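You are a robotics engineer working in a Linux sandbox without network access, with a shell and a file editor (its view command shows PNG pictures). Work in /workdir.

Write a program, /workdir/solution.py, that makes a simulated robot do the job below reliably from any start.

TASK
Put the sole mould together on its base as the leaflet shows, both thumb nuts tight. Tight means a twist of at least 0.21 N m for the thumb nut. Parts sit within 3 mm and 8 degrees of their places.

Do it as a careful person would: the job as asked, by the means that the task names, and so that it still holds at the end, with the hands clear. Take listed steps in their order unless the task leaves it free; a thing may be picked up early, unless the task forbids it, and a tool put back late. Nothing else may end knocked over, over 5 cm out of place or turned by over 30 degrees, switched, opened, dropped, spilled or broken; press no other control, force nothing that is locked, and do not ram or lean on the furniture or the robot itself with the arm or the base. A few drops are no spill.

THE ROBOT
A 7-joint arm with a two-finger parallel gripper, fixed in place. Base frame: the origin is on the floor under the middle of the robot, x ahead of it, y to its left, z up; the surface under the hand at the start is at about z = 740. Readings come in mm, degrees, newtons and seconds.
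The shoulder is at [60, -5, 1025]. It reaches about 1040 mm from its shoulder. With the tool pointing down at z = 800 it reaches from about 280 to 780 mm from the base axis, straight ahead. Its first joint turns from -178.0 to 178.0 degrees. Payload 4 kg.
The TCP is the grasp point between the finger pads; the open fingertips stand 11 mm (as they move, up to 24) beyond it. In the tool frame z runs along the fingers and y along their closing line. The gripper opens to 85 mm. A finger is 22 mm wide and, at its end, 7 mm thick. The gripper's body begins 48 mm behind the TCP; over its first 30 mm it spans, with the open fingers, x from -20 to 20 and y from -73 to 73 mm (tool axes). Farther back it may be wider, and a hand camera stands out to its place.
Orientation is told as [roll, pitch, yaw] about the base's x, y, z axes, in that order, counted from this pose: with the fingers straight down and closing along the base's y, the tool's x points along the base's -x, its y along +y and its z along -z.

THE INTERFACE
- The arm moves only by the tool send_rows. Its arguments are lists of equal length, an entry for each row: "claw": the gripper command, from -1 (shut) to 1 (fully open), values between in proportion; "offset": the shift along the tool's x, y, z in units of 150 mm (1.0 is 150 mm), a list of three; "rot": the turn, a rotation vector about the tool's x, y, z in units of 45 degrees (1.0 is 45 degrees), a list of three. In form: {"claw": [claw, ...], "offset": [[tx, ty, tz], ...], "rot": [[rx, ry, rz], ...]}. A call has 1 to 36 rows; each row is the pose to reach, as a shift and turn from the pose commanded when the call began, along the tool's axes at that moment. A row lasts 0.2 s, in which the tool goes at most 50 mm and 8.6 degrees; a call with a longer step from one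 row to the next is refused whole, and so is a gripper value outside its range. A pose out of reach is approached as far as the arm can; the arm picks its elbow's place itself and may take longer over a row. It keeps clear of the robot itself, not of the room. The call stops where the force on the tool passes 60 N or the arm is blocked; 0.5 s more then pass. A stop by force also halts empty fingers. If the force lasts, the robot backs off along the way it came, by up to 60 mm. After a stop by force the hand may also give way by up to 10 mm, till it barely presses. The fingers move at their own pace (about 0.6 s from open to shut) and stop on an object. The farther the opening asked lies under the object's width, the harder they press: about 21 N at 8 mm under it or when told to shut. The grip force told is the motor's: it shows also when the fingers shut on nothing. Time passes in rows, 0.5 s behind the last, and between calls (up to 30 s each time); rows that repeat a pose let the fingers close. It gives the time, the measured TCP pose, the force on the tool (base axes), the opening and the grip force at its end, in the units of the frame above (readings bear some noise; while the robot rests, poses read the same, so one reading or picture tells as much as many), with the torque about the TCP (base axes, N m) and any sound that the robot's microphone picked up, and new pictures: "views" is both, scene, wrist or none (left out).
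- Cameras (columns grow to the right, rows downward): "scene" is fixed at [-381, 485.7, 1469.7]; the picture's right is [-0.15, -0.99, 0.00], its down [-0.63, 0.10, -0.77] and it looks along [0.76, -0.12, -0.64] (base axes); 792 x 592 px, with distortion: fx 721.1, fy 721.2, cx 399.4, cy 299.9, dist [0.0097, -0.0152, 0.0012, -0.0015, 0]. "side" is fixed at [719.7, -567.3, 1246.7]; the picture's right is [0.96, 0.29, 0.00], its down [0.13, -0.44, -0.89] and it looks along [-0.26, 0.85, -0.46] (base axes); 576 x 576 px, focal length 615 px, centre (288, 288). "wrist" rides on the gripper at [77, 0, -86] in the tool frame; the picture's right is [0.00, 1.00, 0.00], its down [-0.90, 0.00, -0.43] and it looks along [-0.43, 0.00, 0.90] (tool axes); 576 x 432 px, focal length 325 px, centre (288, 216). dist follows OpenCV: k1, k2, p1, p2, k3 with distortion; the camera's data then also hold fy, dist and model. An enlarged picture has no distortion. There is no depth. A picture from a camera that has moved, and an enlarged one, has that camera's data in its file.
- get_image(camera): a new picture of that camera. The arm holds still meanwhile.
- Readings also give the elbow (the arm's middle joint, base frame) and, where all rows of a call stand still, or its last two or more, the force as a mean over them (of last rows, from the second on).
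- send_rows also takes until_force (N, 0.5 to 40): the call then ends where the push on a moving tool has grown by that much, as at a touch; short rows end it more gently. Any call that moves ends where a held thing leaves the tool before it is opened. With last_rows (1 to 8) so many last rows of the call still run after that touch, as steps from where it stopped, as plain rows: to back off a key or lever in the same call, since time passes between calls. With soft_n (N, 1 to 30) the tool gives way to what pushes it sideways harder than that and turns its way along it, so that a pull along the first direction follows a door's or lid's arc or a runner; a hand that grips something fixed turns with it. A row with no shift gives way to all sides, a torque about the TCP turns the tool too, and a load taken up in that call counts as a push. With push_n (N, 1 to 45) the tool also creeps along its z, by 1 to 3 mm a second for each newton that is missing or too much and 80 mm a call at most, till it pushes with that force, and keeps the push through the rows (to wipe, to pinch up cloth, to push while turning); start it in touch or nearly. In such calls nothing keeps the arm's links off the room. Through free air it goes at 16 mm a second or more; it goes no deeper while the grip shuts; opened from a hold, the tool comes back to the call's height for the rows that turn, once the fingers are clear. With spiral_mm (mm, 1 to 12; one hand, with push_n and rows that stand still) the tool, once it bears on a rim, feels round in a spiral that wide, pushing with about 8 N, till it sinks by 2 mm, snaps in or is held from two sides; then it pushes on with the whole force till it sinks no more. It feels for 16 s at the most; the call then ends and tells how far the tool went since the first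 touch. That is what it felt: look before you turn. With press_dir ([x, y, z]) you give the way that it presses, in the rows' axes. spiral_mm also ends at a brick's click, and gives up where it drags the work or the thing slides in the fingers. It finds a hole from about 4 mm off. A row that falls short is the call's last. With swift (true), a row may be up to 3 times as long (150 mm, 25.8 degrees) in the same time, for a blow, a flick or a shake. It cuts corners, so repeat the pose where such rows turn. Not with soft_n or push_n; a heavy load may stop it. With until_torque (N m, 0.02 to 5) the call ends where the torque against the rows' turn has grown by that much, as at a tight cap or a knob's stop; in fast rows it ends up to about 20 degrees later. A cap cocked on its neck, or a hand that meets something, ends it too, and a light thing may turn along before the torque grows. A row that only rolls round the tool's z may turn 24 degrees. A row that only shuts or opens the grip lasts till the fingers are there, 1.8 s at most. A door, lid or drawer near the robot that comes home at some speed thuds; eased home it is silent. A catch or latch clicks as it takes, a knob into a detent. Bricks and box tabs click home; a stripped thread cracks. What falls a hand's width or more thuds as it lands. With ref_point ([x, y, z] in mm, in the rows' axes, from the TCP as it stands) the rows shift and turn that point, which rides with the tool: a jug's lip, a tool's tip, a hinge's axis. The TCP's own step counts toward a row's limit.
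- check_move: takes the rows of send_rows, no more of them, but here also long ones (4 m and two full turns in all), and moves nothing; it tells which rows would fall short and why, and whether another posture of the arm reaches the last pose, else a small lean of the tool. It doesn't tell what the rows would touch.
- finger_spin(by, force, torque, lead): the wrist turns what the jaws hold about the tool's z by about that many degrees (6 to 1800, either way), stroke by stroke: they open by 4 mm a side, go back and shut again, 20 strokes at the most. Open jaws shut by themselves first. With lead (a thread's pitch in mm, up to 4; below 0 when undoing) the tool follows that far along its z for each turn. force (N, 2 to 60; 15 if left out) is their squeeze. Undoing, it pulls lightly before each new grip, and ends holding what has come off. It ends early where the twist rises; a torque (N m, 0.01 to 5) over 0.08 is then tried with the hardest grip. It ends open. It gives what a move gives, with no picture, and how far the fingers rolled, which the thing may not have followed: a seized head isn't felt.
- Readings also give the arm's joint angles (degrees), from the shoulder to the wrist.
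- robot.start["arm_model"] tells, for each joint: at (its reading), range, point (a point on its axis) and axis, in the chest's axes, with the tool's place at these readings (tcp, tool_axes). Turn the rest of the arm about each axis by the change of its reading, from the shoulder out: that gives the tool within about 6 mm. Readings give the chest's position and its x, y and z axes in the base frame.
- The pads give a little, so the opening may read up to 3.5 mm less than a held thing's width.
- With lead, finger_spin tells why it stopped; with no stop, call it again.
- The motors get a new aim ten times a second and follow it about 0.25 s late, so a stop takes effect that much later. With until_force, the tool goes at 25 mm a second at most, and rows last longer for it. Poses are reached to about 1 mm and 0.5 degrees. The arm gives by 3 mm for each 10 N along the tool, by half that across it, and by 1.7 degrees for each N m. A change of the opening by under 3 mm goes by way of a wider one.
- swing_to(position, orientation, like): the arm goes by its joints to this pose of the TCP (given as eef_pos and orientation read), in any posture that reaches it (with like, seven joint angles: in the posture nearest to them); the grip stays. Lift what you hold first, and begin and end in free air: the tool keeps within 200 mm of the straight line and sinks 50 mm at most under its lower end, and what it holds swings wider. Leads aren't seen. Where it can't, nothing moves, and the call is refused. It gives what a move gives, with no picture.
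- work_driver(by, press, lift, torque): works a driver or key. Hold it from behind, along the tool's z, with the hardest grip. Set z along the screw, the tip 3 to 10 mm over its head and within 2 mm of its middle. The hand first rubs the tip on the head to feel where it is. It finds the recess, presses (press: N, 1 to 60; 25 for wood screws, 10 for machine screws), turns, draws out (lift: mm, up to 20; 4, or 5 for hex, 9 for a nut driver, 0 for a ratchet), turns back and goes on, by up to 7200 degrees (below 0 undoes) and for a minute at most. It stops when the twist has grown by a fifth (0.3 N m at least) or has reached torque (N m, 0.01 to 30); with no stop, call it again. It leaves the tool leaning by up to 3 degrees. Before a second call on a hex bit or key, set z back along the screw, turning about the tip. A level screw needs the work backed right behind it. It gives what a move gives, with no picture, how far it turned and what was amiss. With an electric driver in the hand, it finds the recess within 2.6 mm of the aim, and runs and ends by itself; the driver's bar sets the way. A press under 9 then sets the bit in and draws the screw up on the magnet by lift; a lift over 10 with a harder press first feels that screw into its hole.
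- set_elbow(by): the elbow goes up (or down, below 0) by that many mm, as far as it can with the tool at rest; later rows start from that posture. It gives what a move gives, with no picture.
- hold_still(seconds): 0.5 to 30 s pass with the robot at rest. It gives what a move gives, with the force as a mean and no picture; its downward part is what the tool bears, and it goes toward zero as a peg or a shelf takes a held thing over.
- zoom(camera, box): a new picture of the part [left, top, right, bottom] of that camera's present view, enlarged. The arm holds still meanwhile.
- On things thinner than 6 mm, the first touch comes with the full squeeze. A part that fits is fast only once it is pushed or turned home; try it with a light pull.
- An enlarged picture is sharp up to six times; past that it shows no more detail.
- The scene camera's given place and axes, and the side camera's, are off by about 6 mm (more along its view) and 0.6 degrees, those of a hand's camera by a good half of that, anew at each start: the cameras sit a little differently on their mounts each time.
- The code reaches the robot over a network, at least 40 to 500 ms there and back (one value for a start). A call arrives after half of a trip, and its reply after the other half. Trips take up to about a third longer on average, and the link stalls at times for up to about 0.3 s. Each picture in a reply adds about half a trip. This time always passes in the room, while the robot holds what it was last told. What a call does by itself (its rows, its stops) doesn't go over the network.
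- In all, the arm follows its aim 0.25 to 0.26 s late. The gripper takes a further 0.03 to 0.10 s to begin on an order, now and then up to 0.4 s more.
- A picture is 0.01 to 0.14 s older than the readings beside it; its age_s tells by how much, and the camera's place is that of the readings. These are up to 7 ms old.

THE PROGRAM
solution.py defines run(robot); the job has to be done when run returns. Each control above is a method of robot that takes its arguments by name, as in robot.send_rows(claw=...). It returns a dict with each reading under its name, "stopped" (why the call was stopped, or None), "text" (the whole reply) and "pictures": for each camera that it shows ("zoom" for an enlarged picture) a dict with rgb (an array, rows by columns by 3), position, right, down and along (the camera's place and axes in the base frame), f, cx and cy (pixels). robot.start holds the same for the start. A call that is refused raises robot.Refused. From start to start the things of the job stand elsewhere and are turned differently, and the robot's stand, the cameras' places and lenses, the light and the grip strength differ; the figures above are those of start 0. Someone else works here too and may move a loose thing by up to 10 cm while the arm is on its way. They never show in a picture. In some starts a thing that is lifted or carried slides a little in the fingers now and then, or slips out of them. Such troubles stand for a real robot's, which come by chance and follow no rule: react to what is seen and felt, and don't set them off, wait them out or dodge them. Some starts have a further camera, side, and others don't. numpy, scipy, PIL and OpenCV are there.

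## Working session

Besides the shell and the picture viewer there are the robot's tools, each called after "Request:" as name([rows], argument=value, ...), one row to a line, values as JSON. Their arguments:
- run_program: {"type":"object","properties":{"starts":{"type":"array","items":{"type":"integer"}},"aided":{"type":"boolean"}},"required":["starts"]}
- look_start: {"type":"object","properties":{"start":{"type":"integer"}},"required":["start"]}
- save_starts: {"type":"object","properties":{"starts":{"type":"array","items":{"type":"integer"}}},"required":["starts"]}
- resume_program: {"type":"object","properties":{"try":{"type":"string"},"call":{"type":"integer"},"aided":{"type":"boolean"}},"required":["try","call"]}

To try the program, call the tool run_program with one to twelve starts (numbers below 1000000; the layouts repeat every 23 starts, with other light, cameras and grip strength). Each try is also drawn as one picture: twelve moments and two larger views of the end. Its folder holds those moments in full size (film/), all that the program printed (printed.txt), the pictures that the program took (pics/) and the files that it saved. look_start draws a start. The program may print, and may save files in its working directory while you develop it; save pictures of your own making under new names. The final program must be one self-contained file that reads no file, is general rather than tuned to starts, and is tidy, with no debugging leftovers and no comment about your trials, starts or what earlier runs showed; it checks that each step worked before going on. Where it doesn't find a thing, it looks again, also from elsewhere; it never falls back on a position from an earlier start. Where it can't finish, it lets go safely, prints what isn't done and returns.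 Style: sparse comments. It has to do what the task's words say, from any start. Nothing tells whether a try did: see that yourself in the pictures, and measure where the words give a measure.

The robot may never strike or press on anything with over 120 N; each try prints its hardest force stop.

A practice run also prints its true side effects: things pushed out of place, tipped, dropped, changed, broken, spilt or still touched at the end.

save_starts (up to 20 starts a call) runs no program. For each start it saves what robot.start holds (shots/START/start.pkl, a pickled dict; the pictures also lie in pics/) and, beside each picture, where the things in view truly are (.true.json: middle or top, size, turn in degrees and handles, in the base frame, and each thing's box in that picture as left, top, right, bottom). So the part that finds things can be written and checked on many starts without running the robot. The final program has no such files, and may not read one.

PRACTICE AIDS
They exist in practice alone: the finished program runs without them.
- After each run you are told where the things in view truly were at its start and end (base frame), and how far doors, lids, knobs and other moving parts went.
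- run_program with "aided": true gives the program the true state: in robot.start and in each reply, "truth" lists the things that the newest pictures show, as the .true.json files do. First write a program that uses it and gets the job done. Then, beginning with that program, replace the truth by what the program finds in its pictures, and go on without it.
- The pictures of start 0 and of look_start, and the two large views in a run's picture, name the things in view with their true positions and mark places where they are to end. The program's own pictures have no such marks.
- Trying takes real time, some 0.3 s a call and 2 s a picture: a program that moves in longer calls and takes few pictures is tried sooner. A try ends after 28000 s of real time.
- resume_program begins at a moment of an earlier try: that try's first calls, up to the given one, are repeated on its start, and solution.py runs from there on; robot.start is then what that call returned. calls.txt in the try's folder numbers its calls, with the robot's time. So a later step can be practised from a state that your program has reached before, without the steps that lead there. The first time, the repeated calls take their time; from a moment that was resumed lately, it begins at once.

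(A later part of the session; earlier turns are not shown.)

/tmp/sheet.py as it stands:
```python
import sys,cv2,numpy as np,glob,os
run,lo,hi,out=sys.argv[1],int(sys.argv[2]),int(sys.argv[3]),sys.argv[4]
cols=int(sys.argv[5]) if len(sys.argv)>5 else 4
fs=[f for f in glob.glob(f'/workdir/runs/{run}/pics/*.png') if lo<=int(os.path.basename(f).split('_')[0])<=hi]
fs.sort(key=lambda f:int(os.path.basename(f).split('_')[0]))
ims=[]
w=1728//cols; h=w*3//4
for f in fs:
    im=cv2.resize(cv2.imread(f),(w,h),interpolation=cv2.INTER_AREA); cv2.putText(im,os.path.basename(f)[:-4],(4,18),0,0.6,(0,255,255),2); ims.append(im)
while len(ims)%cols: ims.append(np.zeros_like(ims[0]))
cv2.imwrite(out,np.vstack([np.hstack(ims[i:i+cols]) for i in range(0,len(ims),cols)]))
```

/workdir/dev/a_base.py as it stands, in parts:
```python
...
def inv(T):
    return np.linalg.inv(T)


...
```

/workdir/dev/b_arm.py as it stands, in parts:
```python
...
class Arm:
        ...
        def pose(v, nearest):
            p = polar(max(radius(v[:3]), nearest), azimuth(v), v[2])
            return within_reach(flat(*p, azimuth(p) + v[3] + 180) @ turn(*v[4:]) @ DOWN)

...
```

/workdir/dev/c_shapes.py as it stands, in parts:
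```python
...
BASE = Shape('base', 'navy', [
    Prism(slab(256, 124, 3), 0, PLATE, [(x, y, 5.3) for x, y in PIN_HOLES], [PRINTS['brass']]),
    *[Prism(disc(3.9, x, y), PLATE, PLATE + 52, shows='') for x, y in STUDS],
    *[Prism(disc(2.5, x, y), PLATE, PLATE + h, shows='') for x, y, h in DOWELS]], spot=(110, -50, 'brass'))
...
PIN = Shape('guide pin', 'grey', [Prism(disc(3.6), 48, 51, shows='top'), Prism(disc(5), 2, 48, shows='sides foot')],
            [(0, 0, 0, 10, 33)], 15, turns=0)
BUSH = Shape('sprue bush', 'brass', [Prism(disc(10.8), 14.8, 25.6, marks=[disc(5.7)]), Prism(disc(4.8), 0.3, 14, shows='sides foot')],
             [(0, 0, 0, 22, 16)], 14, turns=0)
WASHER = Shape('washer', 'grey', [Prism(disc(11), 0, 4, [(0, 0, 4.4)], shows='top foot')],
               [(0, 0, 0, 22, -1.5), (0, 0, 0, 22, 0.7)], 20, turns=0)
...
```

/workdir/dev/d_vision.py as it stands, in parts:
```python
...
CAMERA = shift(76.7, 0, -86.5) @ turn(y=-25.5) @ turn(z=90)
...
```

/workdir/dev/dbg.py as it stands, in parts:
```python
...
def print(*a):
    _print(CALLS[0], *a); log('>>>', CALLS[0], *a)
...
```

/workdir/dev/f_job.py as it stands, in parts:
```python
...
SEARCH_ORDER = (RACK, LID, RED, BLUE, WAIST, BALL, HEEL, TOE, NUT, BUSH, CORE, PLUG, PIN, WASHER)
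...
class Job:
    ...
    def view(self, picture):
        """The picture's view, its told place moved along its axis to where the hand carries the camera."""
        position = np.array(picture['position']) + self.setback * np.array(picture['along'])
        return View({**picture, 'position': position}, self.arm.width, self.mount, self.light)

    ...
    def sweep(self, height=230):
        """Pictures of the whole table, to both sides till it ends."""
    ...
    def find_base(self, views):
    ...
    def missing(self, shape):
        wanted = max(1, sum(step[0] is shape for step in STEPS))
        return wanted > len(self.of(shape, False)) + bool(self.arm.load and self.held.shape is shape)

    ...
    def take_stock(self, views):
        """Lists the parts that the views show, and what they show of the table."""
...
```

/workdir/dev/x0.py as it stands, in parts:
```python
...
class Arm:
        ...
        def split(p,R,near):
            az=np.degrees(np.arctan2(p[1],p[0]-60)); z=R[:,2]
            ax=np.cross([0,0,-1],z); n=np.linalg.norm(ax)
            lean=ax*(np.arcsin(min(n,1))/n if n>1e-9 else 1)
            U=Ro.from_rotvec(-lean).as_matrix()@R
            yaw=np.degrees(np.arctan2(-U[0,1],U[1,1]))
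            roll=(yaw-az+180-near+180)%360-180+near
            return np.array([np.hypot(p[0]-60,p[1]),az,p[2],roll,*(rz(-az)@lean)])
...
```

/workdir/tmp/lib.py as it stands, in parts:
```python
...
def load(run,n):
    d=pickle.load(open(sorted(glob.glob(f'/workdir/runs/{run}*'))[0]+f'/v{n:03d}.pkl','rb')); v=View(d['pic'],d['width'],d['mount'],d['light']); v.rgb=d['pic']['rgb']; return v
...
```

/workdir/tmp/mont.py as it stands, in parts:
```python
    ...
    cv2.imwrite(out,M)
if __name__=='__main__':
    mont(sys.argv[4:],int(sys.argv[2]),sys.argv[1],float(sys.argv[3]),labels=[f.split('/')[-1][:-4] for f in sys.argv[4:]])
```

View /workdir/tmp/s.png

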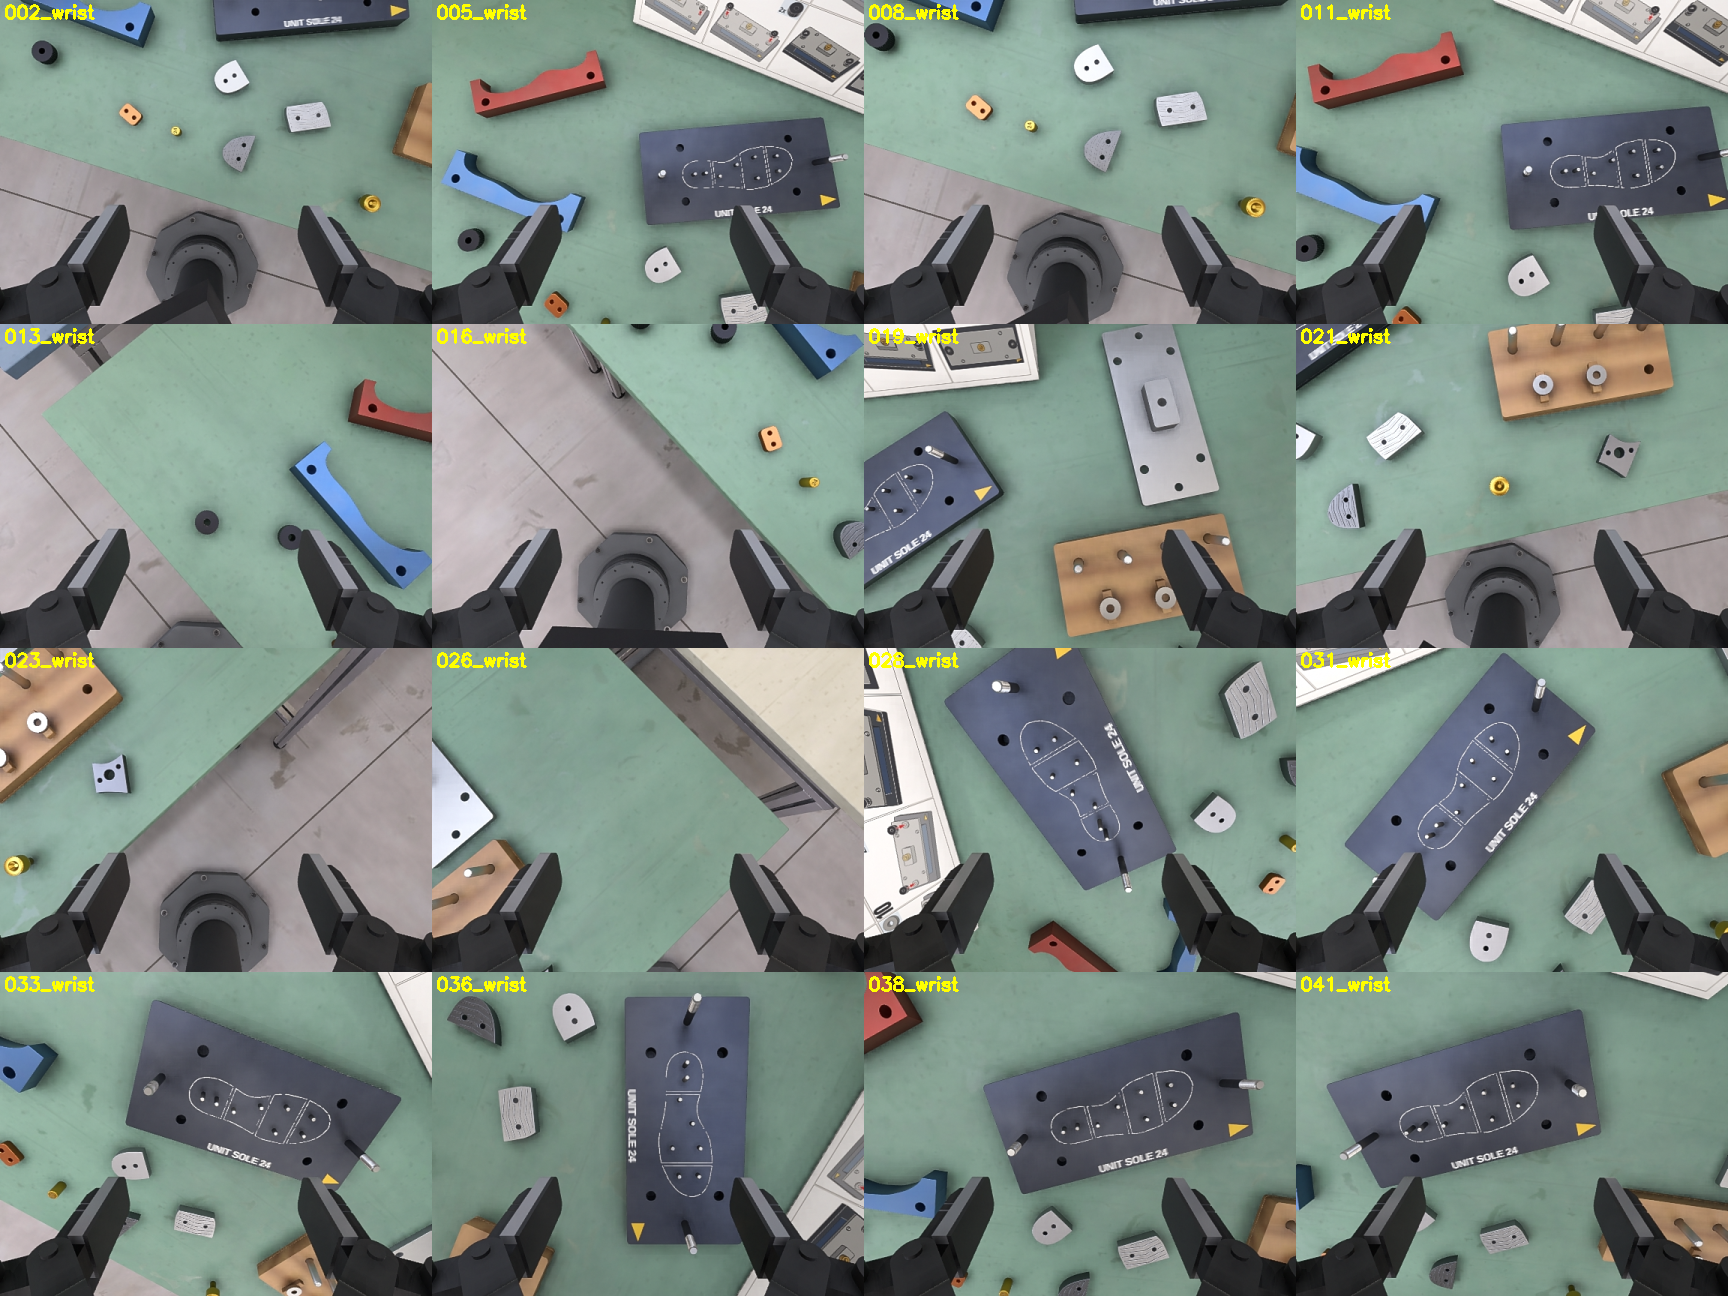

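```bash
cd /workdir/tmp; cat ../runs/042_start139/pics/002_wrist.json; cat > replay.py <<'E'
from lib import *
import json,os
def pic(run,n):
    f=f'/workdir/runs/{run}/pics/{n:03d}_wrist'
    d=json.load(open(f+'.json')); d=d.get('camera',d) if isinstance(d.get('camera'),dict) else d
    d['rgb']=cv2.imread(f+'.png')[...,::-1].copy(); return d
def numbers(run):
    return sorted(int(os.path.basename(f).split('_')[0]) for f in glob.glob(f'/workdir/runs/{run}/pics/*_wrist.png'))
E
ls ../runs/042_start20; cat ../runs/042_start20/printed.txt; python3 /tmp/sheet.py 042_start20 30 190 /workdir/tmp/s.png 5; sed -n 1,140p ../runs/042_start20/calls.txt | tr '\n' ';'
```

```text
{"position": [262.5, 382.9, 1081.2], "right": [0.8853, -0.4651, -0.0006], "down": [-0.4651, -0.8853, 0.0048], "along": [-0.0027, -0.0041, -1.0], "f": 324.9, "cx": 288.0, "cy": 216.0, "age_s": 0.045}calls.txt
film
film.png
pics
printed.txt
solution.py
Trying again: the fingers met something beside the waist insert.
Trying again: the fingers met something beside the waist insert.
Trying again: the fingers met something beside the waist insert.
Trying again: the fingers met something beside the waist insert.
The mould is together; the thumb nuts hold 0.60 and 0.43 N m.
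1 5.1 s send_rows;2 5.2 s get_image;3 7.3 s send_rows;4 7.4 s get_image;5 10.1 s send_rows;6 10.2 s get_image;7 12.3 s send_rows;8 12.4 s get_image;9 14.5 s send_rows;10 14.6 s get_image;11 16.7 s send_rows;12 16.8 s get_image;13 22.1 s send_rows;14 22.2 s get_image;15 24.3 s send_rows;16 24.4 s get_image;17 29.3 s send_rows;18 29.4 s get_image;19 32.9 s send_rows;20 33.0 s get_image;21 36.2 s send_rows;22 36.3 s get_image;23 39.5 s send_rows;24 39.6 s get_image;25 43.8 s send_rows;26 43.9 s get_image;27 45.7 s send_rows;28 45.8 s get_image;29 52.0 s send_rows;30 52.1 s get_image;31 53.4 s send_rows;32 56.3 s send_rows;33 57.7 s send_rows;34 59.5 s send_rows;35 60.9 s send_rows;36 61.0 s get_image;37 63.9 s send_rows;38 64.0 s get_image;39 66.9 s send_rows;40 67.0 s get_image;41 74.7 s send_rows;42 74.8 s get_image;43 78.1 s send_rows;44 78.2 s get_image;45 81.5 s send_rows;46 81.6 s get_image;47 86.7 s send_rows;48 86.8 s get_image;49 88.2 s send_rows;50 91.3 s send_rows;51 92.7 s send_rows;52 94.7 s send_rows;53 96.2 s send_rows;54 96.3 s get_image;55 99.2 s send_rows;56 99.3 s get_image;57 102.2 s send_rows;58 102.3 s get_image;59 110.5 s send_rows;60 110.6 s get_image;61 113.9 s send_rows;62 114.0 s get_image;63 117.3 s send_rows;64 117.4 s get_image;65 122.3 s send_rows;66 122.4 s get_image;67 123.7 s send_rows;68 126.6 s send_rows;69 128.0 s send_rows;70 129.8 s send_rows;71 131.0 s send_rows;72 131.1 s get_image;73 134.0 s send_rows;74 134.1 s get_image;75 137.0 s send_rows;76 137.1 s get_image;77 145.2 s send_rows;78 145.3 s get_image;79 148.6 s send_rows;80 148.7 s get_image;81 152.0 s send_rows;82 152.1 s get_image;83 157.2 s send_rows;84 157.3 s get_image;85 158.6 s send_rows;86 161.8 s send_rows;87 163.3 s send_rows;88 165.3 s send_rows;89 166.5 s send_rows;90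 166.6 s get_image;91 169.5 s send_rows;92 169.6 s get_image;93 172.5 s send_rows;94 172.6 s get_image;95 180.9 s send_rows;96 181.0 s get_image;97 184.4 s send_rows;98 184.5 s get_image;99 187.8 s send_rows;100 187.9 s get_image;101 194.4 s send_rows;102 194.5 s get_image;103 195.9 s send_rows;104 199.5 s send_rows;105 200.7 s send_rows;106 205.4 s send_rows;107 205.6 s get_image;108 206.7 s send_rows;109 208.5 s send_rows;110 209.5 s send_rows;111 214.1 s send_rows;112 215.1 s send_rows;113 216.3 s send_rows;114 217.8 s send_rows;115 218.8 s send_rows;116 220.4 s send_rows;117 220.5 s get_image;118 223.7 s send_rows;119 225.4 s set_elbow;120 225.5 s get_image;121 226.8 s send_rows;122 230.4 s send_rows;123 231.7 s send_rows;124 234.7 s send_rows;125 234.8 s get_image;126 235.9 s send_rows;127 237.6 s send_rows;128 238.6 s send_rows;129 244.3 s send_rows;130 245.3 s send_rows;131 246.6 s send_rows;132 248.0 s send_rows;133 249.0 s send_rows;134 250.2 s send_rows;135 250.3 s get_image;136 252.9 s send_rows;137 253.0 s get_image;138 254.4 s send_rows;139 258.0 s send_rows;140 259.2 s send_rows;
```

View /workdir/tmp/s.png

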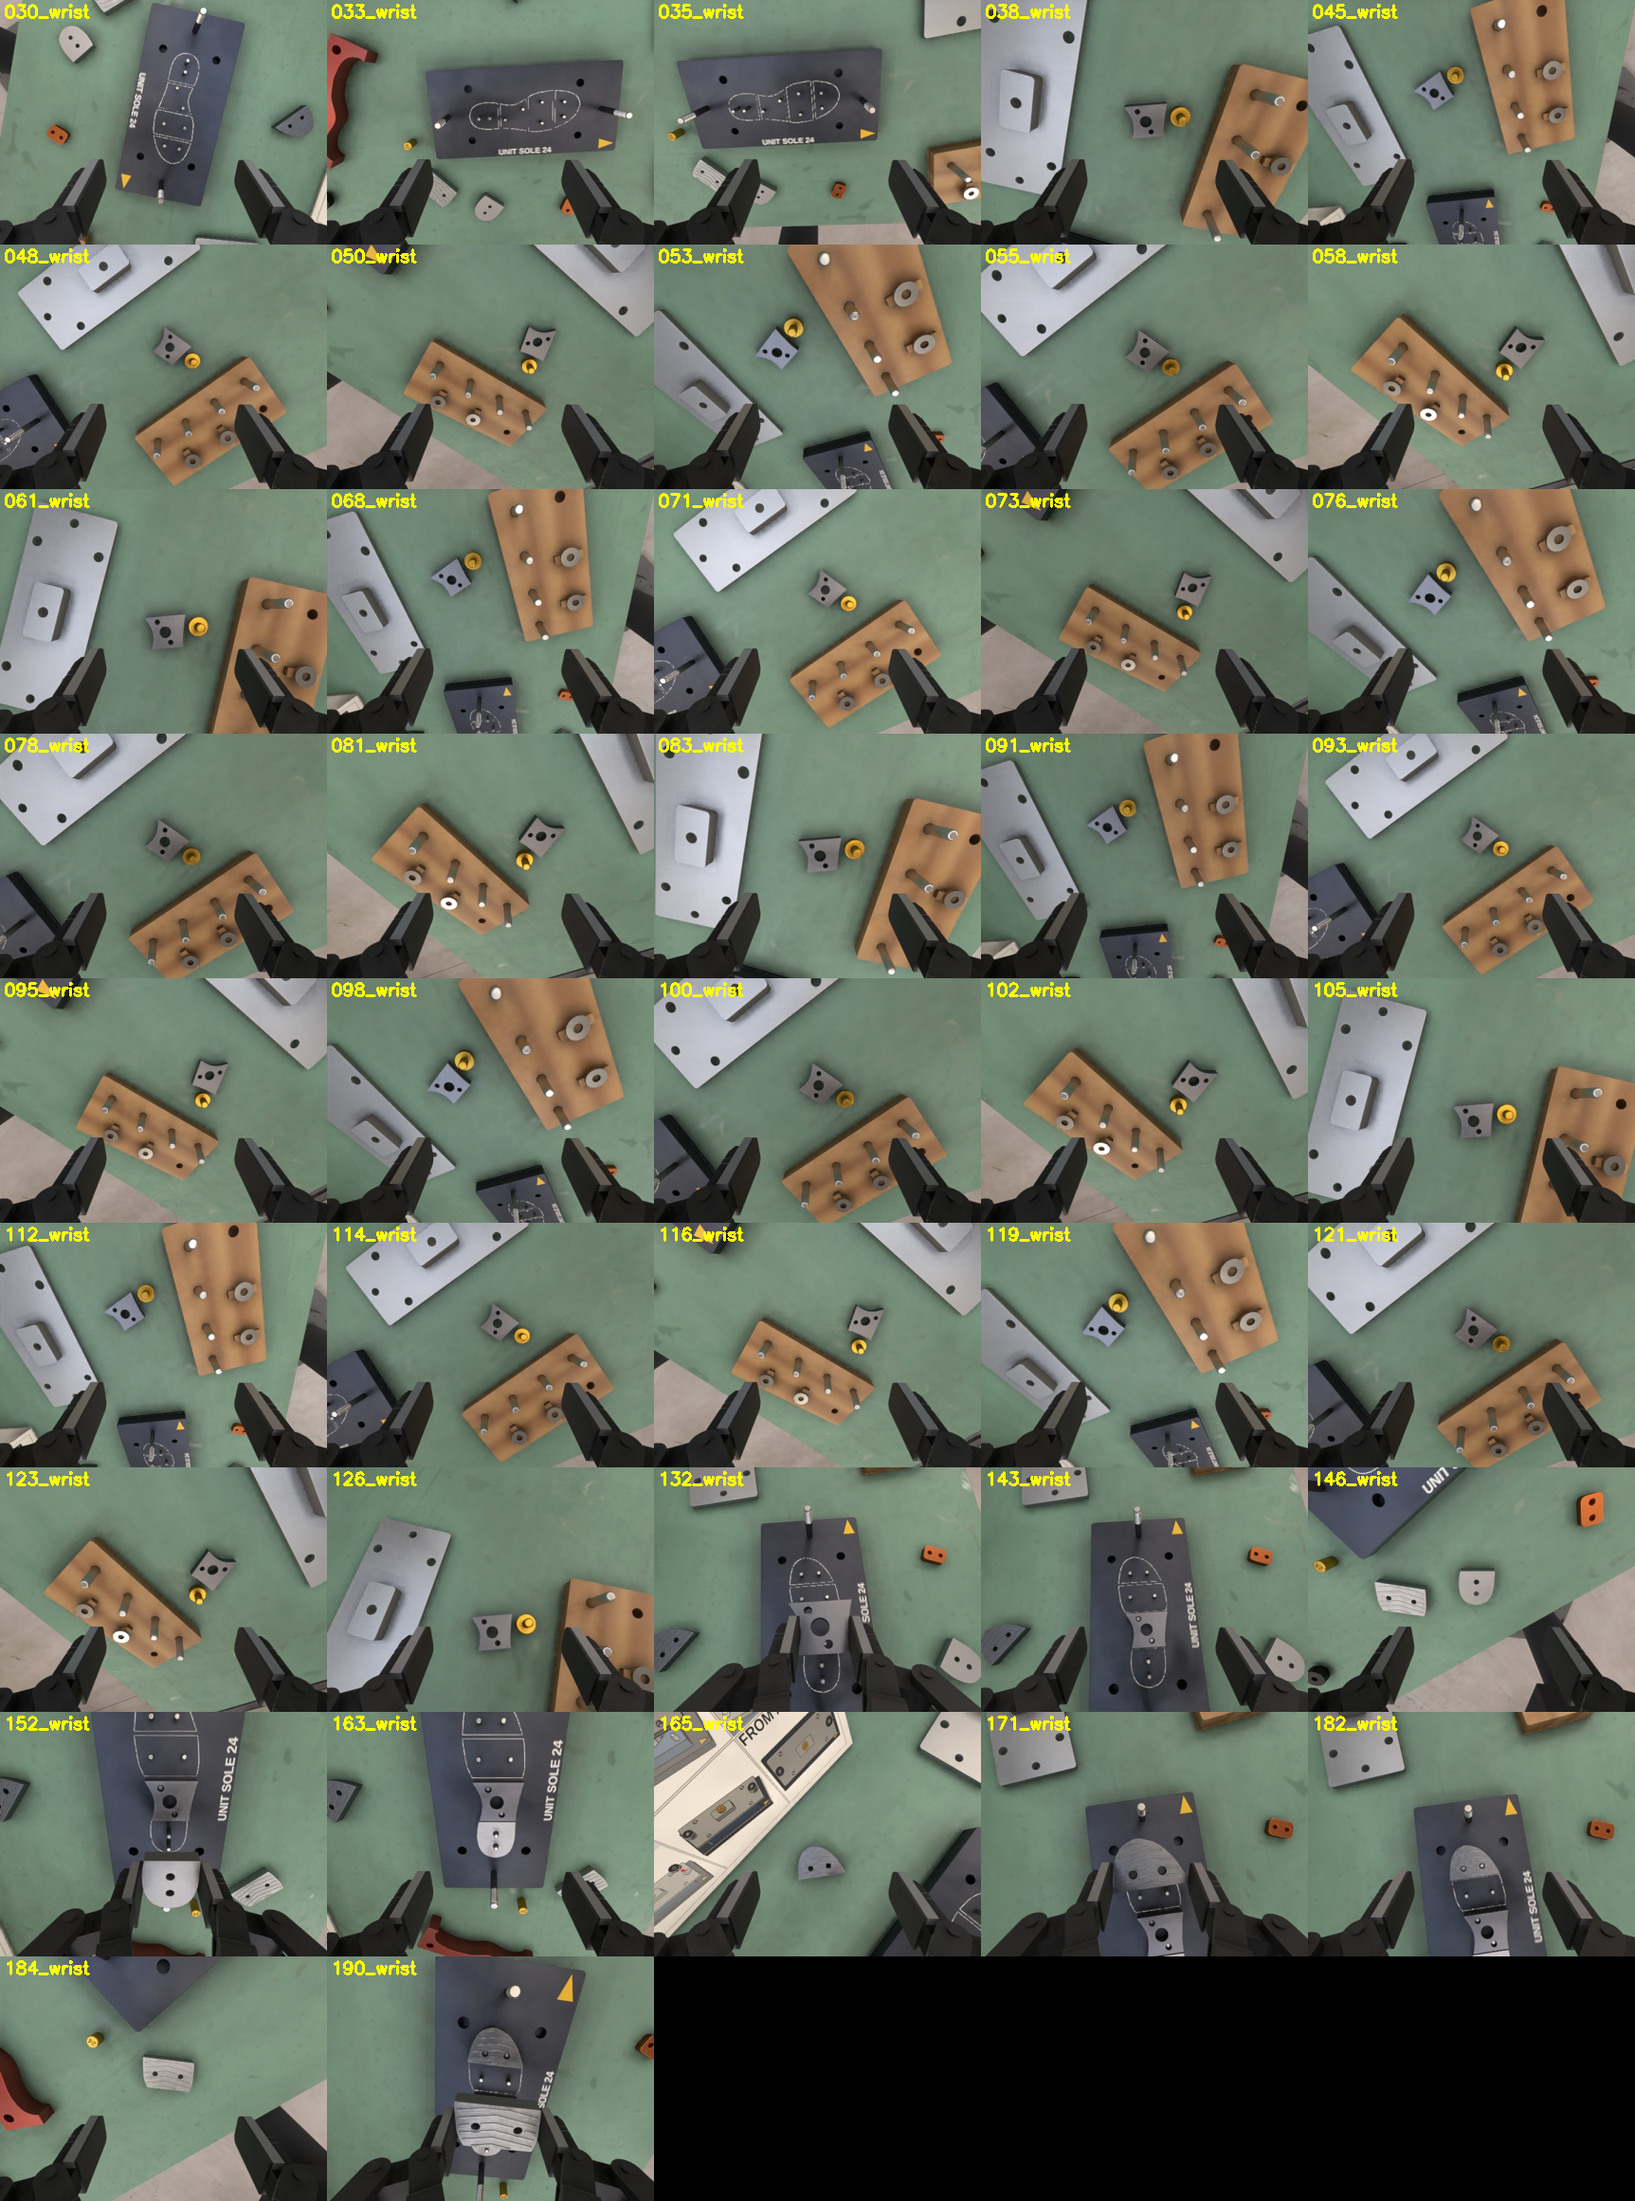

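```bash
cd /workdir/tmp; cat >> replay.py <<'E'
class FakeArm: load=0; width=85.
def replay(run, skip=0):
    ns=numbers(run)
    job=Job.__new__(Job); job.mount,job.light,job.table=np.eye(4),None,740.
    job.things,job.fumbles,job.held,job.regrip,job.tight=[],[],None,None,{}
    job.ground=np.zeros((441,421),np.uint8); job.arm=FakeArm()
    first=pic(run,0)
    told=np.eye(4); told[:3]=np.c_[first['right'],first['down'],first['along'],first['position']]
    tool=told@inv(CAMERA)
    job.setback=0.
    class R: start={'eef_pos':tool[:3,3]}
    job.robot=R
    it=iter(ns[1+skip:])
    def look_from(T):
        n=next(it); p=pic(run,n); v=job.view(p); v.n=n; v.rgb=p['rgb']; job.light=v.light; return v
    job.look_from=look_from
    views=job.sweep(); job.find_base(views); job.take_stock(views); job.views=views
    return job
if __name__=='__main__':
    for a in sys.argv[1:]:
        run,_,skip=a.partition(':')
        job=replay(run,int(skip or 0))
        print(run,len(job.views),'missing',[s.name for s in SEARCH_ORDER if job.missing(s)], 'table',round(job.table,1))
        print('   ',[(t.shape.name,np.round(t.pose[:3,3]).astype(int).tolist()) for t in job.things if t.shape in (PIN,BUSH,WASHER,BASE)])
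E
for r in 139:2 20 21 22 138 140 141 142 143 144 145 150; do OMP_NUM_THREADS=1 python3 replay.py 042_start$r > /tmp/rp_$r.txt 2>&1 & done; wait; cat /tmp/rp_*.txt; nproc
```

```text
042_start138 14 missing [] table 737.2
    [('base', [471, 315, 737]), ('sprue bush', [492, 132, 737]), ('guide pin', [655, 108, 741]), ('guide pin', [683, 66, 741]), ('guide pin', [711, 25, 741]), ('guide pin', [739, -17, 741]), ('washer', [628, 58, 764]), ('washer', [662, 8, 764])]
042_start139 14 missing [] table 740.1
    [('base', [483, 539, 740]), ('sprue bush', [419, 240, 740]), ('guide pin', [559, 312, 744]), ('guide pin', [593, 276, 744]), ('guide pin', [661, 202, 744]), ('guide pin', [429, 471, 740]), ('washer', [540, 259, 767]), ('washer', [580, 215, 767])]
042_start140 16 missing [] table 740.4
    [('base', [408, 525, 740]), ('sprue bush', [644, 124, 740]), ('guide pin', [443, 277, 744]), ('guide pin', [478, 241, 744]), ('guide pin', [513, 205, 744]), ('guide pin', [549, 170, 744]), ('washer', [426, 223, 768]), ('washer', [468, 180, 768])]
042_start141 16 missing [] table 740.4
    [('base', [391, 540, 740]), ('sprue bush', [428, 250, 740]), ('guide pin', [554, 239, 744]), ('guide pin', [591, 206, 744]), ('guide pin', [629, 172, 744]), ('guide pin', [666, 139, 744]), ('washer', [540, 184, 768]), ('washer', [585, 144, 768])]
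042_start142 20 missing [] table 739.9
    [('base', [229, -487, 740]), ('sprue bush', [82, -492, 740]), ('guide pin', [81, -628, 744]), ('guide pin', [45, -663, 744]), ('guide pin', [9, -698, 744]), ('guide pin', [-27, -733, 744]), ('washer', [27, -611, 767]), ('washer', [-16, -653, 767])]
042_start143 16 missing [] table 740.5
    [('base', [554, 235, 741]), ('sprue bush', [762, -210, 741]), ('guide pin', [668, 39, 745]), ('guide pin', [704, 4, 745]), ('guide pin', [739, -32, 745]), ('guide pin', [774, -67, 745]), ('washer', [651, -15, 768]), ('washer', [694, -57, 768])]
042_start144 14 missing [] table 740.3
    [('base', [455, 476, 740]), ('sprue bush', [456, 207, 740]), ('guide pin', [555, 321, 744]), ('guide pin', [591, 286, 744]), ('guide pin', [627, 251, 744]), ('guide pin', [663, 216, 744]), ('washer', [539, 267, 768]), ('washer', [582, 225, 768])]
042_start145 14 missing [] table 739.9
    [('base', [364, 502, 740]), ('sprue bush', [726, 296, 740]), ('guide pin', [558, 434, 744]), ('guide pin', [607, 426, 744]), ('guide pin', [657, 418, 744]), ('guide pin', [706, 410, 744]), ('washer', [576, 380, 767]), ('washer', [635, 371, 767])]
042_start150 16 missing [] table 740.2
    [('base', [351, 498, 740]), ('sprue bush', [648, 72, 740]), ('guide pin', [519, 381, 744]), ('guide pin', [540, 336, 744]), ('guide pin', [561, 291, 744]), ('guide pin', [582, 245, 744]), ('washer', [484, 337, 767]), ('washer', [510, 282, 767])]
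042_start20 14 missing ['sprue bush'] table 740.5
    [('base', [538, 446, 741]), ('guide pin', [635, 200, 745]), ('guide pin', [676, 171, 745]), ('guide pin', [717, 142, 745]), ('guide pin', [758, 113, 745]), ('washer', [628, 144, 768]), ('washer', [677, 109, 768])]
042_start21 14 missing [] table 740.0
    [('base', [507, 466, 740]), ('sprue bush', [510, 128, 740]), ('guide pin', [598, 252, 744]), ('guide pin', [633, 216, 744]), ('guide pin', [668, 181, 744]), ('guide pin', [704, 145, 744]), ('washer', [581, 198, 767]), ('washer', [623, 155, 767])]
042_start22 16 missing [] table 739.9
    [('base', [526, 320, 740]), ('sprue bush', [697, -119, 740]), ('guide pin', [637, 137, 744]), ('guide pin', [678, 109, 744]), ('guide pin', [719, 80, 744]), ('guide pin', [760, 52, 744]), ('washer', [630, 81, 767]), ('washer', [679, 47, 767])]
2
```

```bash
cd /workdir/dev; cat e_plan.py; cat c_shapes.py | sed -n 60,171p
```

```text
# ---------------------------------------------------------------- planning

TILTS = (0, 8, -8, 16, 24, -16, 32, 40, 48, 56)
LEANS = (0, 7, -7, 14, -14, 20, -20)
HAND_BLOCKS = [block((38, -45, 45, -62), (46, -46, 46, -200)), block((16, -18, 18, -70), (16, -18, 18, -100)) + [78, 0, 0],
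               block((12, -18, 18, -95), (12, -18, 18, -125)) - [50, 0, 0], block((20, -48, 48, -145), (20, -48, 48, -170)) + [60, 0, 0]]
BARRED = 100
GROUND_LOW, GROUND_CELL = np.array([-1000.0, -1100.0]), 5.0


class Thing:
    """A part in the room; once mounted, its place is kept against its host."""

    def __init__(self, shape, place, host=None, fallen=False):
        self.shape, self.place, self.host, self.fallen = shape, place, host, fallen

    @property
    def pose(self):
        return self.host.pose @ self.place if self.host else self.place


def dotted(corners, *shares):
    """Points on a block's faces, at these shares of its sides."""
    return np.array([np.kron([1 - c, c], np.kron([1 - a, a], [1 - b, b]))
                     for a, b, c in product(*shares) if {a, b, c} & {0, 1}]) @ corners


@lru_cache(None)
def hand_points(opening):
    y, tip = opening / 2, tip_reach(opening)
    knuckle = block((14, y + 10, y + 29, tip - 44), (16, y, y + 31, tip - 60))
    rib = block((7, y + 7, y + 12, tip - 7), (7, y + 7, y + 14, tip - 38))
    fingers = [*finger_blocks(opening), *(b * [1, side, 1] for b in (knuckle, rib) for side in (1, -1))]
    return np.vstack([dotted(b, np.linspace(0, 1, 6), (0, 0.5, 1), (0, 0.1, 0.3, 0.6, 1)) for b in fingers] +
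                     [dotted(b, *(np.linspace(0, 1, int(side / 9) + 2) for side in np.ptp(b, axis=0))) for b in HAND_BLOCKS])


def layers(prism, T):
    """Flat polygons that make up a prism as it is seen from above."""
    if abs(T[2, 2]) < 0.5:
        corners = apply(T, prism.corners)
        return [lifted(cv2.convexHull(corners[:, :2].astype(np.float32))[:, 0], corners[:, 2].max())]
    return [apply(T, lifted(prism.outline, z)) for z in (prism.levels if slant(T) > 3 else [prism.high])]


def stamp(mask, polygons, low, cell, value=1):
    for polygon in polygons:
        cv2.fillPoly(mask, [np.round((polygon[:, :2] - low) * 8 / cell).astype(np.int32)], value, shift=3)
    return mask


class Relief:
    """The heights of the things round a place, and the grips that have failed. What isn't seen to be table may be a wall."""

    def __init__(self, things, centre, table, off_table, fumbles):
        self.low, self.table, self.off_table, self.fumbles = centre[:2] - 220, table, off_table, fumbles
        self.heights = np.full((440, 440), table, np.float32)
        for thing in (t for t in things if norm(t.pose[:2, 3] - centre[:2]) < 400):
            axis = thing.pose[:3, 2]
            slope = axis[:2] / axis[2] if abs(axis[2]) >= 0.5 else np.zeros(2)
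            for layer in (layer for prism in thing.shape.prisms for layer in layers(prism, thing.pose)):
                row, column = np.nonzero(stamp(np.zeros((440, 440), np.uint8), [layer], self.low, 1))
                top = layer[0, 2] - (np.c_[column, row] + self.low - layer[0, :2]) @ slope
                self.heights[row, column] = np.maximum(self.heights[row, column], top)
        self.near, self.wide = (cv2.dilate(self.heights, cv2.getStructuringElement(cv2.MORPH_ELLIPSE, (n, n))) for n in (3, 9))
        self.solid = cv2.erode(self.heights, cv2.getStructuringElement(cv2.MORPH_ELLIPSE, (9, 9)))

    def under(self, points, heights):
        column, row = np.clip(np.round(points[:, :2] - self.low).astype(int), 0, 439).T
        return heights[row, column]

    def outside(self, points):
        """How far the points are from what is known to be table."""
        return sample(self.off_table, (points[:, :2] - GROUND_LOW) / GROUND_CELL + 0.5)

    def cost(self, T, opening):
        """What it takes to put the tool there: BARRED or more if it can't be done."""
        effort = max(strain(T), strain(raised(T, 70)))
        if effort > 1.15:
            return BARRED * effort
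        points = apply(T, hand_points(round(opening)))
        near, wide = ((self.under(points, heights) - points[:, 2]).max() for heights in (self.near, self.wide))
        outside = self.outside(points)
        wall = np.max((outside > 5) * (self.table + 20 + 1.4 * outside - points[:, 2]))
        tried = sum(apart(T, F) < 30 and abs(T[:3, 1] @ F[:3, 1]) > 0.9 and T[:3, 2] @ F[:3, 2] > 0.97 for F in self.fumbles)
        return BARRED * (near > 0.3) + 0.6 * (wide > 0.3) + min(wall / 20, 2) + 0.3 * effort + 10 * max(effort - 0.9, 0) + 1.5 * tried ** 2


def headings(shape):
    return [turn(z=a) for a in range(0, 360, 360 // shape.turns if shape.turns else 15)]


def holds(shape, leans=(0,)):
    """The tool's poses on a part, with the width that it grips and how awkward each one is."""
    for tilt, lean, (rank, (x, y, direction, width, tip)) in product(TILTS, leans, enumerate(shape.grips)):
        height = (2 + abs(np.sin(np.radians(lean))) * (width / 2 + 6) if lean else tip) + 11 * abs(np.sin(np.radians(tilt)))
        for flip in (90, -90) if shape.turns == 1 else (90,):
            fingers = flat(x, y, height, direction + flip) @ DOWN @ shift(0.18 * tilt) @ turn(x=lean) @ turn(y=tilt)
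            yield fingers @ shift(z=-tip_reach(width)), width, 0.5 * rank + max(tilt / 16, -tilt / 7) + abs(lean) / 3


class Plan:
    """How to take a part from its pose to a seat or, with none given, just to lift it."""

    def __init__(self, shape, pose, source, seat=None, target=None):
        self.cost = np.inf
        for grip, width, awkward in holds(shape, LEANS if seat is None and shape in FRAMES else (0,)):
            if awkward >= self.cost:
                continue
            picks = [pose @ spin @ grip for spin in headings(shape)]
            shut = [source.cost(T, width + 5) if shape.drop else 0 for T in picks]
            cost, i, gap = min((max(source.cost(T, width + gap), shut[i]) + 3 / gap, i, gap)
                               for i, T in enumerate(picks) for gap in (16, 8))
            cost += awkward + (0 if seat is None else drop_off(shape, seat, inv(grip), width, target)[0])
            if cost < self.cost:
                self.cost, self.spin, self.grip, self.width, self.opening = cost, headings(shape)[i], grip, width, width + gap

    def pick(self, pose):
        return pose @ self.spin @ self.grip


def drop_off(shape, seat, hold, width, relief):
    """The cost of putting a held part on the seat, the heading that is best for it and the room to open."""
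    cost, i, gap = min((relief.cost(raised(seat @ spin @ inv(hold), shape.drop), width + gap - 6) + 2 / gap, i, gap)
                       for i, spin in enumerate(headings(shape)) for gap in (10, 4))
    return cost, seat @ headings(shape)[i], gap


def stroke(nut, relief):
    """The tool's first and last hold on a nut for one clockwise stroke, as a pose and an angle."""
    options = []
    for grip, width, awkward in holds(NUT):
        costs = [relief.cost(nut @ spin @ grip, width + 12) for spin in headings(NUT)]
        for first in range(24):
            for count in range(3, 13):
                worst = max(costs[first - k] for k in range(count + 1))
                options.append((worst + awkward + 12 / count, 15 * count, headings(NUT)[first] @ grip))
    return min(options, key=lambda option: option[0])


def vantage(target, distance, roll, tilt):
    """A pose of the tool from which its camera sees the target over the fingers."""
    camera = tool_pose(target, roll, tilt) @ CAMERA
    camera[:3, 3] = target
    T = camera @ shift(0, 0.1 * distance, -distance) @ inv(CAMERA)
    for _ in range(30):
        if strain(T) > 0.85:
            T = shift(*polar(radius(T[:3, 3]) * 0.96 + 20, azimuth(T[:3, 3]), T[2, 3]) - T[:3, 3]) @ T
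    return T


        return np.vstack([np.zeros((0, 7)), *rows])


class Shape:
    """A kind of part, its origin on its underside. Its face is the prism that it is known by.

    Grips are (x, y, closing direction, width, height of the fingertips); turns counts its equal headings,
    0 for a round part; entry is how high over its seat it meets its guides. The fingertips stand out
    under a thin part, which so has a small drop left when they touch down.
    """

    def __init__(self, name, colour, prisms, grips=(), entry=0, turns=1, face=0, spot=None):
        self.name, self.colour, self.grips, self.entry, self.turns, self.spot = name, colour, grips, entry, turns, spot
        self.face = prisms[face]
        self.prisms = sorted(prisms, key=lambda p: -p.high)
        self.height = self.prisms[0].high
        self.drop = 3.5 if self.height < 6 else 0
        self.reach = max(norm(p.outline).max() for p in prisms)
        grid = np.linspace(-self.reach, self.reach, 25 if self.reach > 50 else 13)
        depth = {(x, y): min([cv2.pointPolygonTest(self.face.outline.astype(np.float32), (x, y), True)] +
                             [-cv2.pointPolygonTest(h.astype(np.float32), (x, y), True) for h in self.face.holes])
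                 for x in grid for y in grid}
        self.skin = np.array([p for p, d in depth.items() if d > 1.2])
        self.corners = np.vstack([p.corners for p in prisms])
        self.middle = np.array([*self.skin.mean(0), self.height / 2])
        self.size = norm(self.corners - self.middle).max()
        self.surface = np.vstack([lifted(self.skin, z) for z in (self.face.low, self.face.high)] +
                                 [lifted(p.rim[0][::2], z) for p in prisms for z in np.linspace(p.low, p.high, 2 + int(p.high - p.low) // 6)])


def sole_piece(name, x, y, outline, holes, grips, entry=12, colour='grey', height=12):
    """A flat part that is given in the base's axes, and its place on the base."""
    prism = Prism(outline - [x, y], 0, height, [(a - x, b - y, r) for a, b, r in holes])
    shape = Shape(name, colour, [prism], [(a - x, b - y, *rest) for a, b, *rest in grips], entry)
    shape.seat = shift(x, y)
    return shape


PIN_HOLES = [(x, y) for x in (-74, 74) for y in (-36, 36)]
STUDS = [(-104, 0), (104, 0)]
DOWELS = [(-61, -2, 18.7), (-47, -2, 18.7), (-27, -7, 8.7), (-3, 6, 8.7), (22, 14, 8.7), (22, -14, 8.7),
          (51, 13, 8.7), (51, -7, 8.7)]
PLATE = 20.0
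PRINTS = {'grey': slab(78, 10, 1, 0, -55.5), 'brass': pairs(104, -43, 104, -57, 124, -50)}

BASE = Shape('base', 'navy', [
    Prism(slab(256, 124, 3), 0, PLATE, [(x, y, 5.3) for x, y in PIN_HOLES], [PRINTS['brass']]),
    *[Prism(disc(3.9, x, y), PLATE, PLATE + 52, shows='') for x, y in STUDS],
    *[Prism(disc(2.5, x, y), PLATE, PLATE + h, shows='') for x, y, h in DOWELS]], spot=(110, -50, 'brass'))
# The base where its brass mark, which tells the toe's end, is out of sight.
ANY_BASE = Shape('base', 'navy', BASE.prisms, face=-1)
HEEL = sole_piece('heel insert', -55, -2, pairs(
    -70.4, 10.7, -72.1, 8.6, -73.7, 5.6, -74.8, 1.8, -75.2, -1.5, -75.1, -3.5, -73.8, -8.6, -72.3, -11.9, -69.9, -14.8,
    -66.9, -17.1, -62.8, -19, -55.6, -20.6, -49.3, -21.1, -34.7, -20.9, -34.7, 15.1, -40.9, 16.5, -48.4, 17.3,
    -51.8, 17.3, -59.2, 16.2, -62.5, 15.4, -67, 13.4),
    [(-61, -2, 3), (-47, -2, 3)], [(-49, -1.9, 90, 38.4, 2.5), (-55, -2, 0, 40.5, 2.5)], 19)
WAIST = sole_piece('waist insert', -15, -3, pairs(
    3, 20, -3.8, 15.7, -7.3, 13.9, -11.1, 12.6, -15, 11.8, -19, 11.6, -22.5, 11.9, -33.3, 14.3, -33.3, -20.9,
    -26.3, -20.9, -18.8, -21.8, -7.7, -23.7, 3, -26.1),
    [(-27, -7, 3), (-3, 6, 3), (-15, -2, 6.6)], [(-21.5, -4.3, 85, 36, 2.5), (-15.15, -3, 0, 36.3, 2.5)])
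BALL = sole_piece('ball insert', 22, 0, pairs(
    39.4, 28.5, 32.8, 28.4, 18.4, 26.6, 13.9, 25.5, 10.3, 24.1, 7.1, 22.5, 4.6, 20.9, 4.6, -26.6, 10.6, -27.9,
    13.8, -28.2, 18.3, -28.2, 33, -26.6, 39.4, -25.2),
    [(22, 14, 3), (22, -14, 3)], [(24, -0.2, 97, 54.7, 2.5), (22, 0, 0, 34.8, 2.5)])
TOE = sole_piece('toe insert', 58, 2, pairs(
    65.7, 22.6, 60.6, 24.8, 55.2, 26.3, 44.1, 28, 41, 28.2, 41, -24.6, 45, -23.1, 51, -20.4, 55.1, -18.3, 58.9, -16,
    62.4, -13.5, 65.9, -10.6, 68.8, -7.6, 71.5, -3.9, 73.7, 1.1, 74.8, 4.7, 75.2, 6.5, 75.2, 9.1, 73.7, 13.9,
    71.8, 17.4, 69.2, 20.3),
    [(51, 13, 3), (51, -7, 3)], [(58.1, 6, 0, 34.2, 2.5), (45.1, 1.3, 81, 52.2, 2.5)])
RED = sole_piece('red side frame', 0, 36, pairs(
    -90, 48, -90, 0.7, -77, 0.7, -75, 6.6, -72.6, 10.6, -68.1, 14.5, -62.1, 17.1, -56.1, 18.2, -48.1, 18.6, -38.1, 17.4,
    -23.1, 13.7, -19.1, 13.3, -15.1, 13.5, -11.2, 14.4, -8.2, 15.6, 6.8, 24.3, 12.9, 26.9, 17.9, 28.1, 34.9, 30.2,
    39.9, 30.3, 55.9, 27.9, 62.9, 25.6, 67, 23.7, 69.9, 21.7, 73.4, 17.8, 75, 14.8, 76.7, 9.8, 76.7, 5.8, 75.6, 0.7,
    90, 0.7, 90, 48),
    [(-74, 36, 5.8), (74, 36, 5.8)], [(-16, 30.65, 90, 34.7, 14.5)], 36, 'red', 24)
BLUE = sole_piece('blue side frame', 0, -36, pairs(
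    90, -48, 90, -0.9, 75, -0.9, 72.9, -5.3, 70.8, -8.3, 67.2, -12.1, 64.4, -14.5, 56.4, -19.8, 44.3, -25.5,
    39.3, -27.2, 33.3, -28.5, 17.2, -30.2, 10.2, -29.6, -3.7, -26.3, -22.8, -23.2, -29.9, -22.9, -51.8, -23.1,
    -55.8, -22.6, -62.8, -21.1, -65.8, -19.8, -70.7, -16.4, -73.3, -13.5, -75.4, -9.5, -76.7, -4.5, -77, -0.9,
    -90, -0.9, -90, -48),
    [(-74, -36, 5.8), (74, -36, 5.8)], [(17, -38.5, 90, 19.2, 14)], 36, 'blue', 24)
CORE = Shape('heel core', 'orange', [Prism(slab(27.6, 19.6, 5), 0, 9, [(-7, 0, 3.1), (7, 0, 3.1)])],
             [(0, 0, 90, 19.6, 2), (0, 0, 0, 27.6, 2)], 7, turns=2)
LID = Shape('lid', 'grey', [
    Prism(slab(236, 96, 4), 0, 8, [(x, y, 5.7) for x, y in PIN_HOLES] + [(x, y, 5.2) for x, y in STUDS]),
    Prism(slab(60, 32, 4), 8, 24, [(0, 0, 5.57)])], [(0, 0, 90, 32, 10.5), (0, 0, 0, 60, 10.5)], 28, turns=2)
PLUG = Shape('size plug', 'brass', [Prism(disc(5.6), 20, 20.8, shows='top'), Prism(disc(5.85), 0.6, 20, shows='sides foot')],
             [(0, 0, 0, 11.8, 13.5)], 12, turns=0)
PIN = Shape('guide pin', 'grey', [Prism(disc(3.6), 48, 51, shows='top'), Prism(disc(5), 2, 48, shows='sides foot')],
            [(0, 0, 0, 10, 33)], 15, turns=0)
BUSH = Shape('sprue bush', 'brass', [Prism(disc(10.8), 14.8, 25.6, marks=[disc(5.7)]), Prism(disc(4.8), 0.3, 14, shows='sides foot')],
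             [(0, 0, 0, 22, 16)], 14, turns=0)
WASHER = Shape('washer', 'grey', [Prism(disc(11), 0, 4, [(0, 0, 4.4)], shows='top foot')],
               [(0, 0, 0, 22, -1.5), (0, 0, 0, 22, 0.7)], 20, turns=0)
NUT = Shape('thumb nut', 'black', [Prism(disc(14.05), 6, 16, [(0, 0, 4.3)]), Prism(disc(10), 0, 6, [(0, 0, 4.3)], shows='foot')],
            [(0, 0, 0, 28, 4)], 10, turns=0)
RACK = Shape('rack', 'wood', [Prism(slab(200, 100, 4), 0, 20, [(75, -25, 6)]),
                              *[Prism(slab(12, 33, 1, x, -25), 20, 27.2, shows='') for x in (-49, 11)]])
INSERTS, FRAMES, REVERSIBLE = (HEEL, WAIST, BALL, TOE), (RED, BLUE), (CORE, WASHER)
RACKED = {PIN: [(x, 25, 4) for x in (-75, -25, 25, 75)], WASHER: [(x, -25, 27.3) for x in (-49, 11)]}

# In the leaflet's order: the part, the part that takes it, and its seat there.
STEPS = [(WAIST, BASE, raised(WAIST.seat, PLATE)), (HEEL, BASE, raised(HEEL.seat, PLATE)),
         (TOE, BASE, raised(TOE.seat, PLATE)), (BALL, BASE, raised(BALL.seat, PLATE)),
         (CORE, BASE, shift(-54, -2, PLATE + 12)), (PLUG, WAIST, shift(0, 1, 0)),
         *[(PIN, BASE, shift(x, y, 4.9)) for x, y in PIN_HOLES],
         (BLUE, BASE, raised(BLUE.seat, PLATE)), (RED, BASE, raised(RED.seat, PLATE)),
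         (LID, BASE, shift(z=PLATE + 24)), (BUSH, LID, shift(z=10)),
         *[(WASHER, BASE, shift(x, y, PLATE + 32)) for x, y in STUDS],
         *[(NUT, BASE, shift(x, y, PLATE + 36)) for x, y in STUDS]]
```

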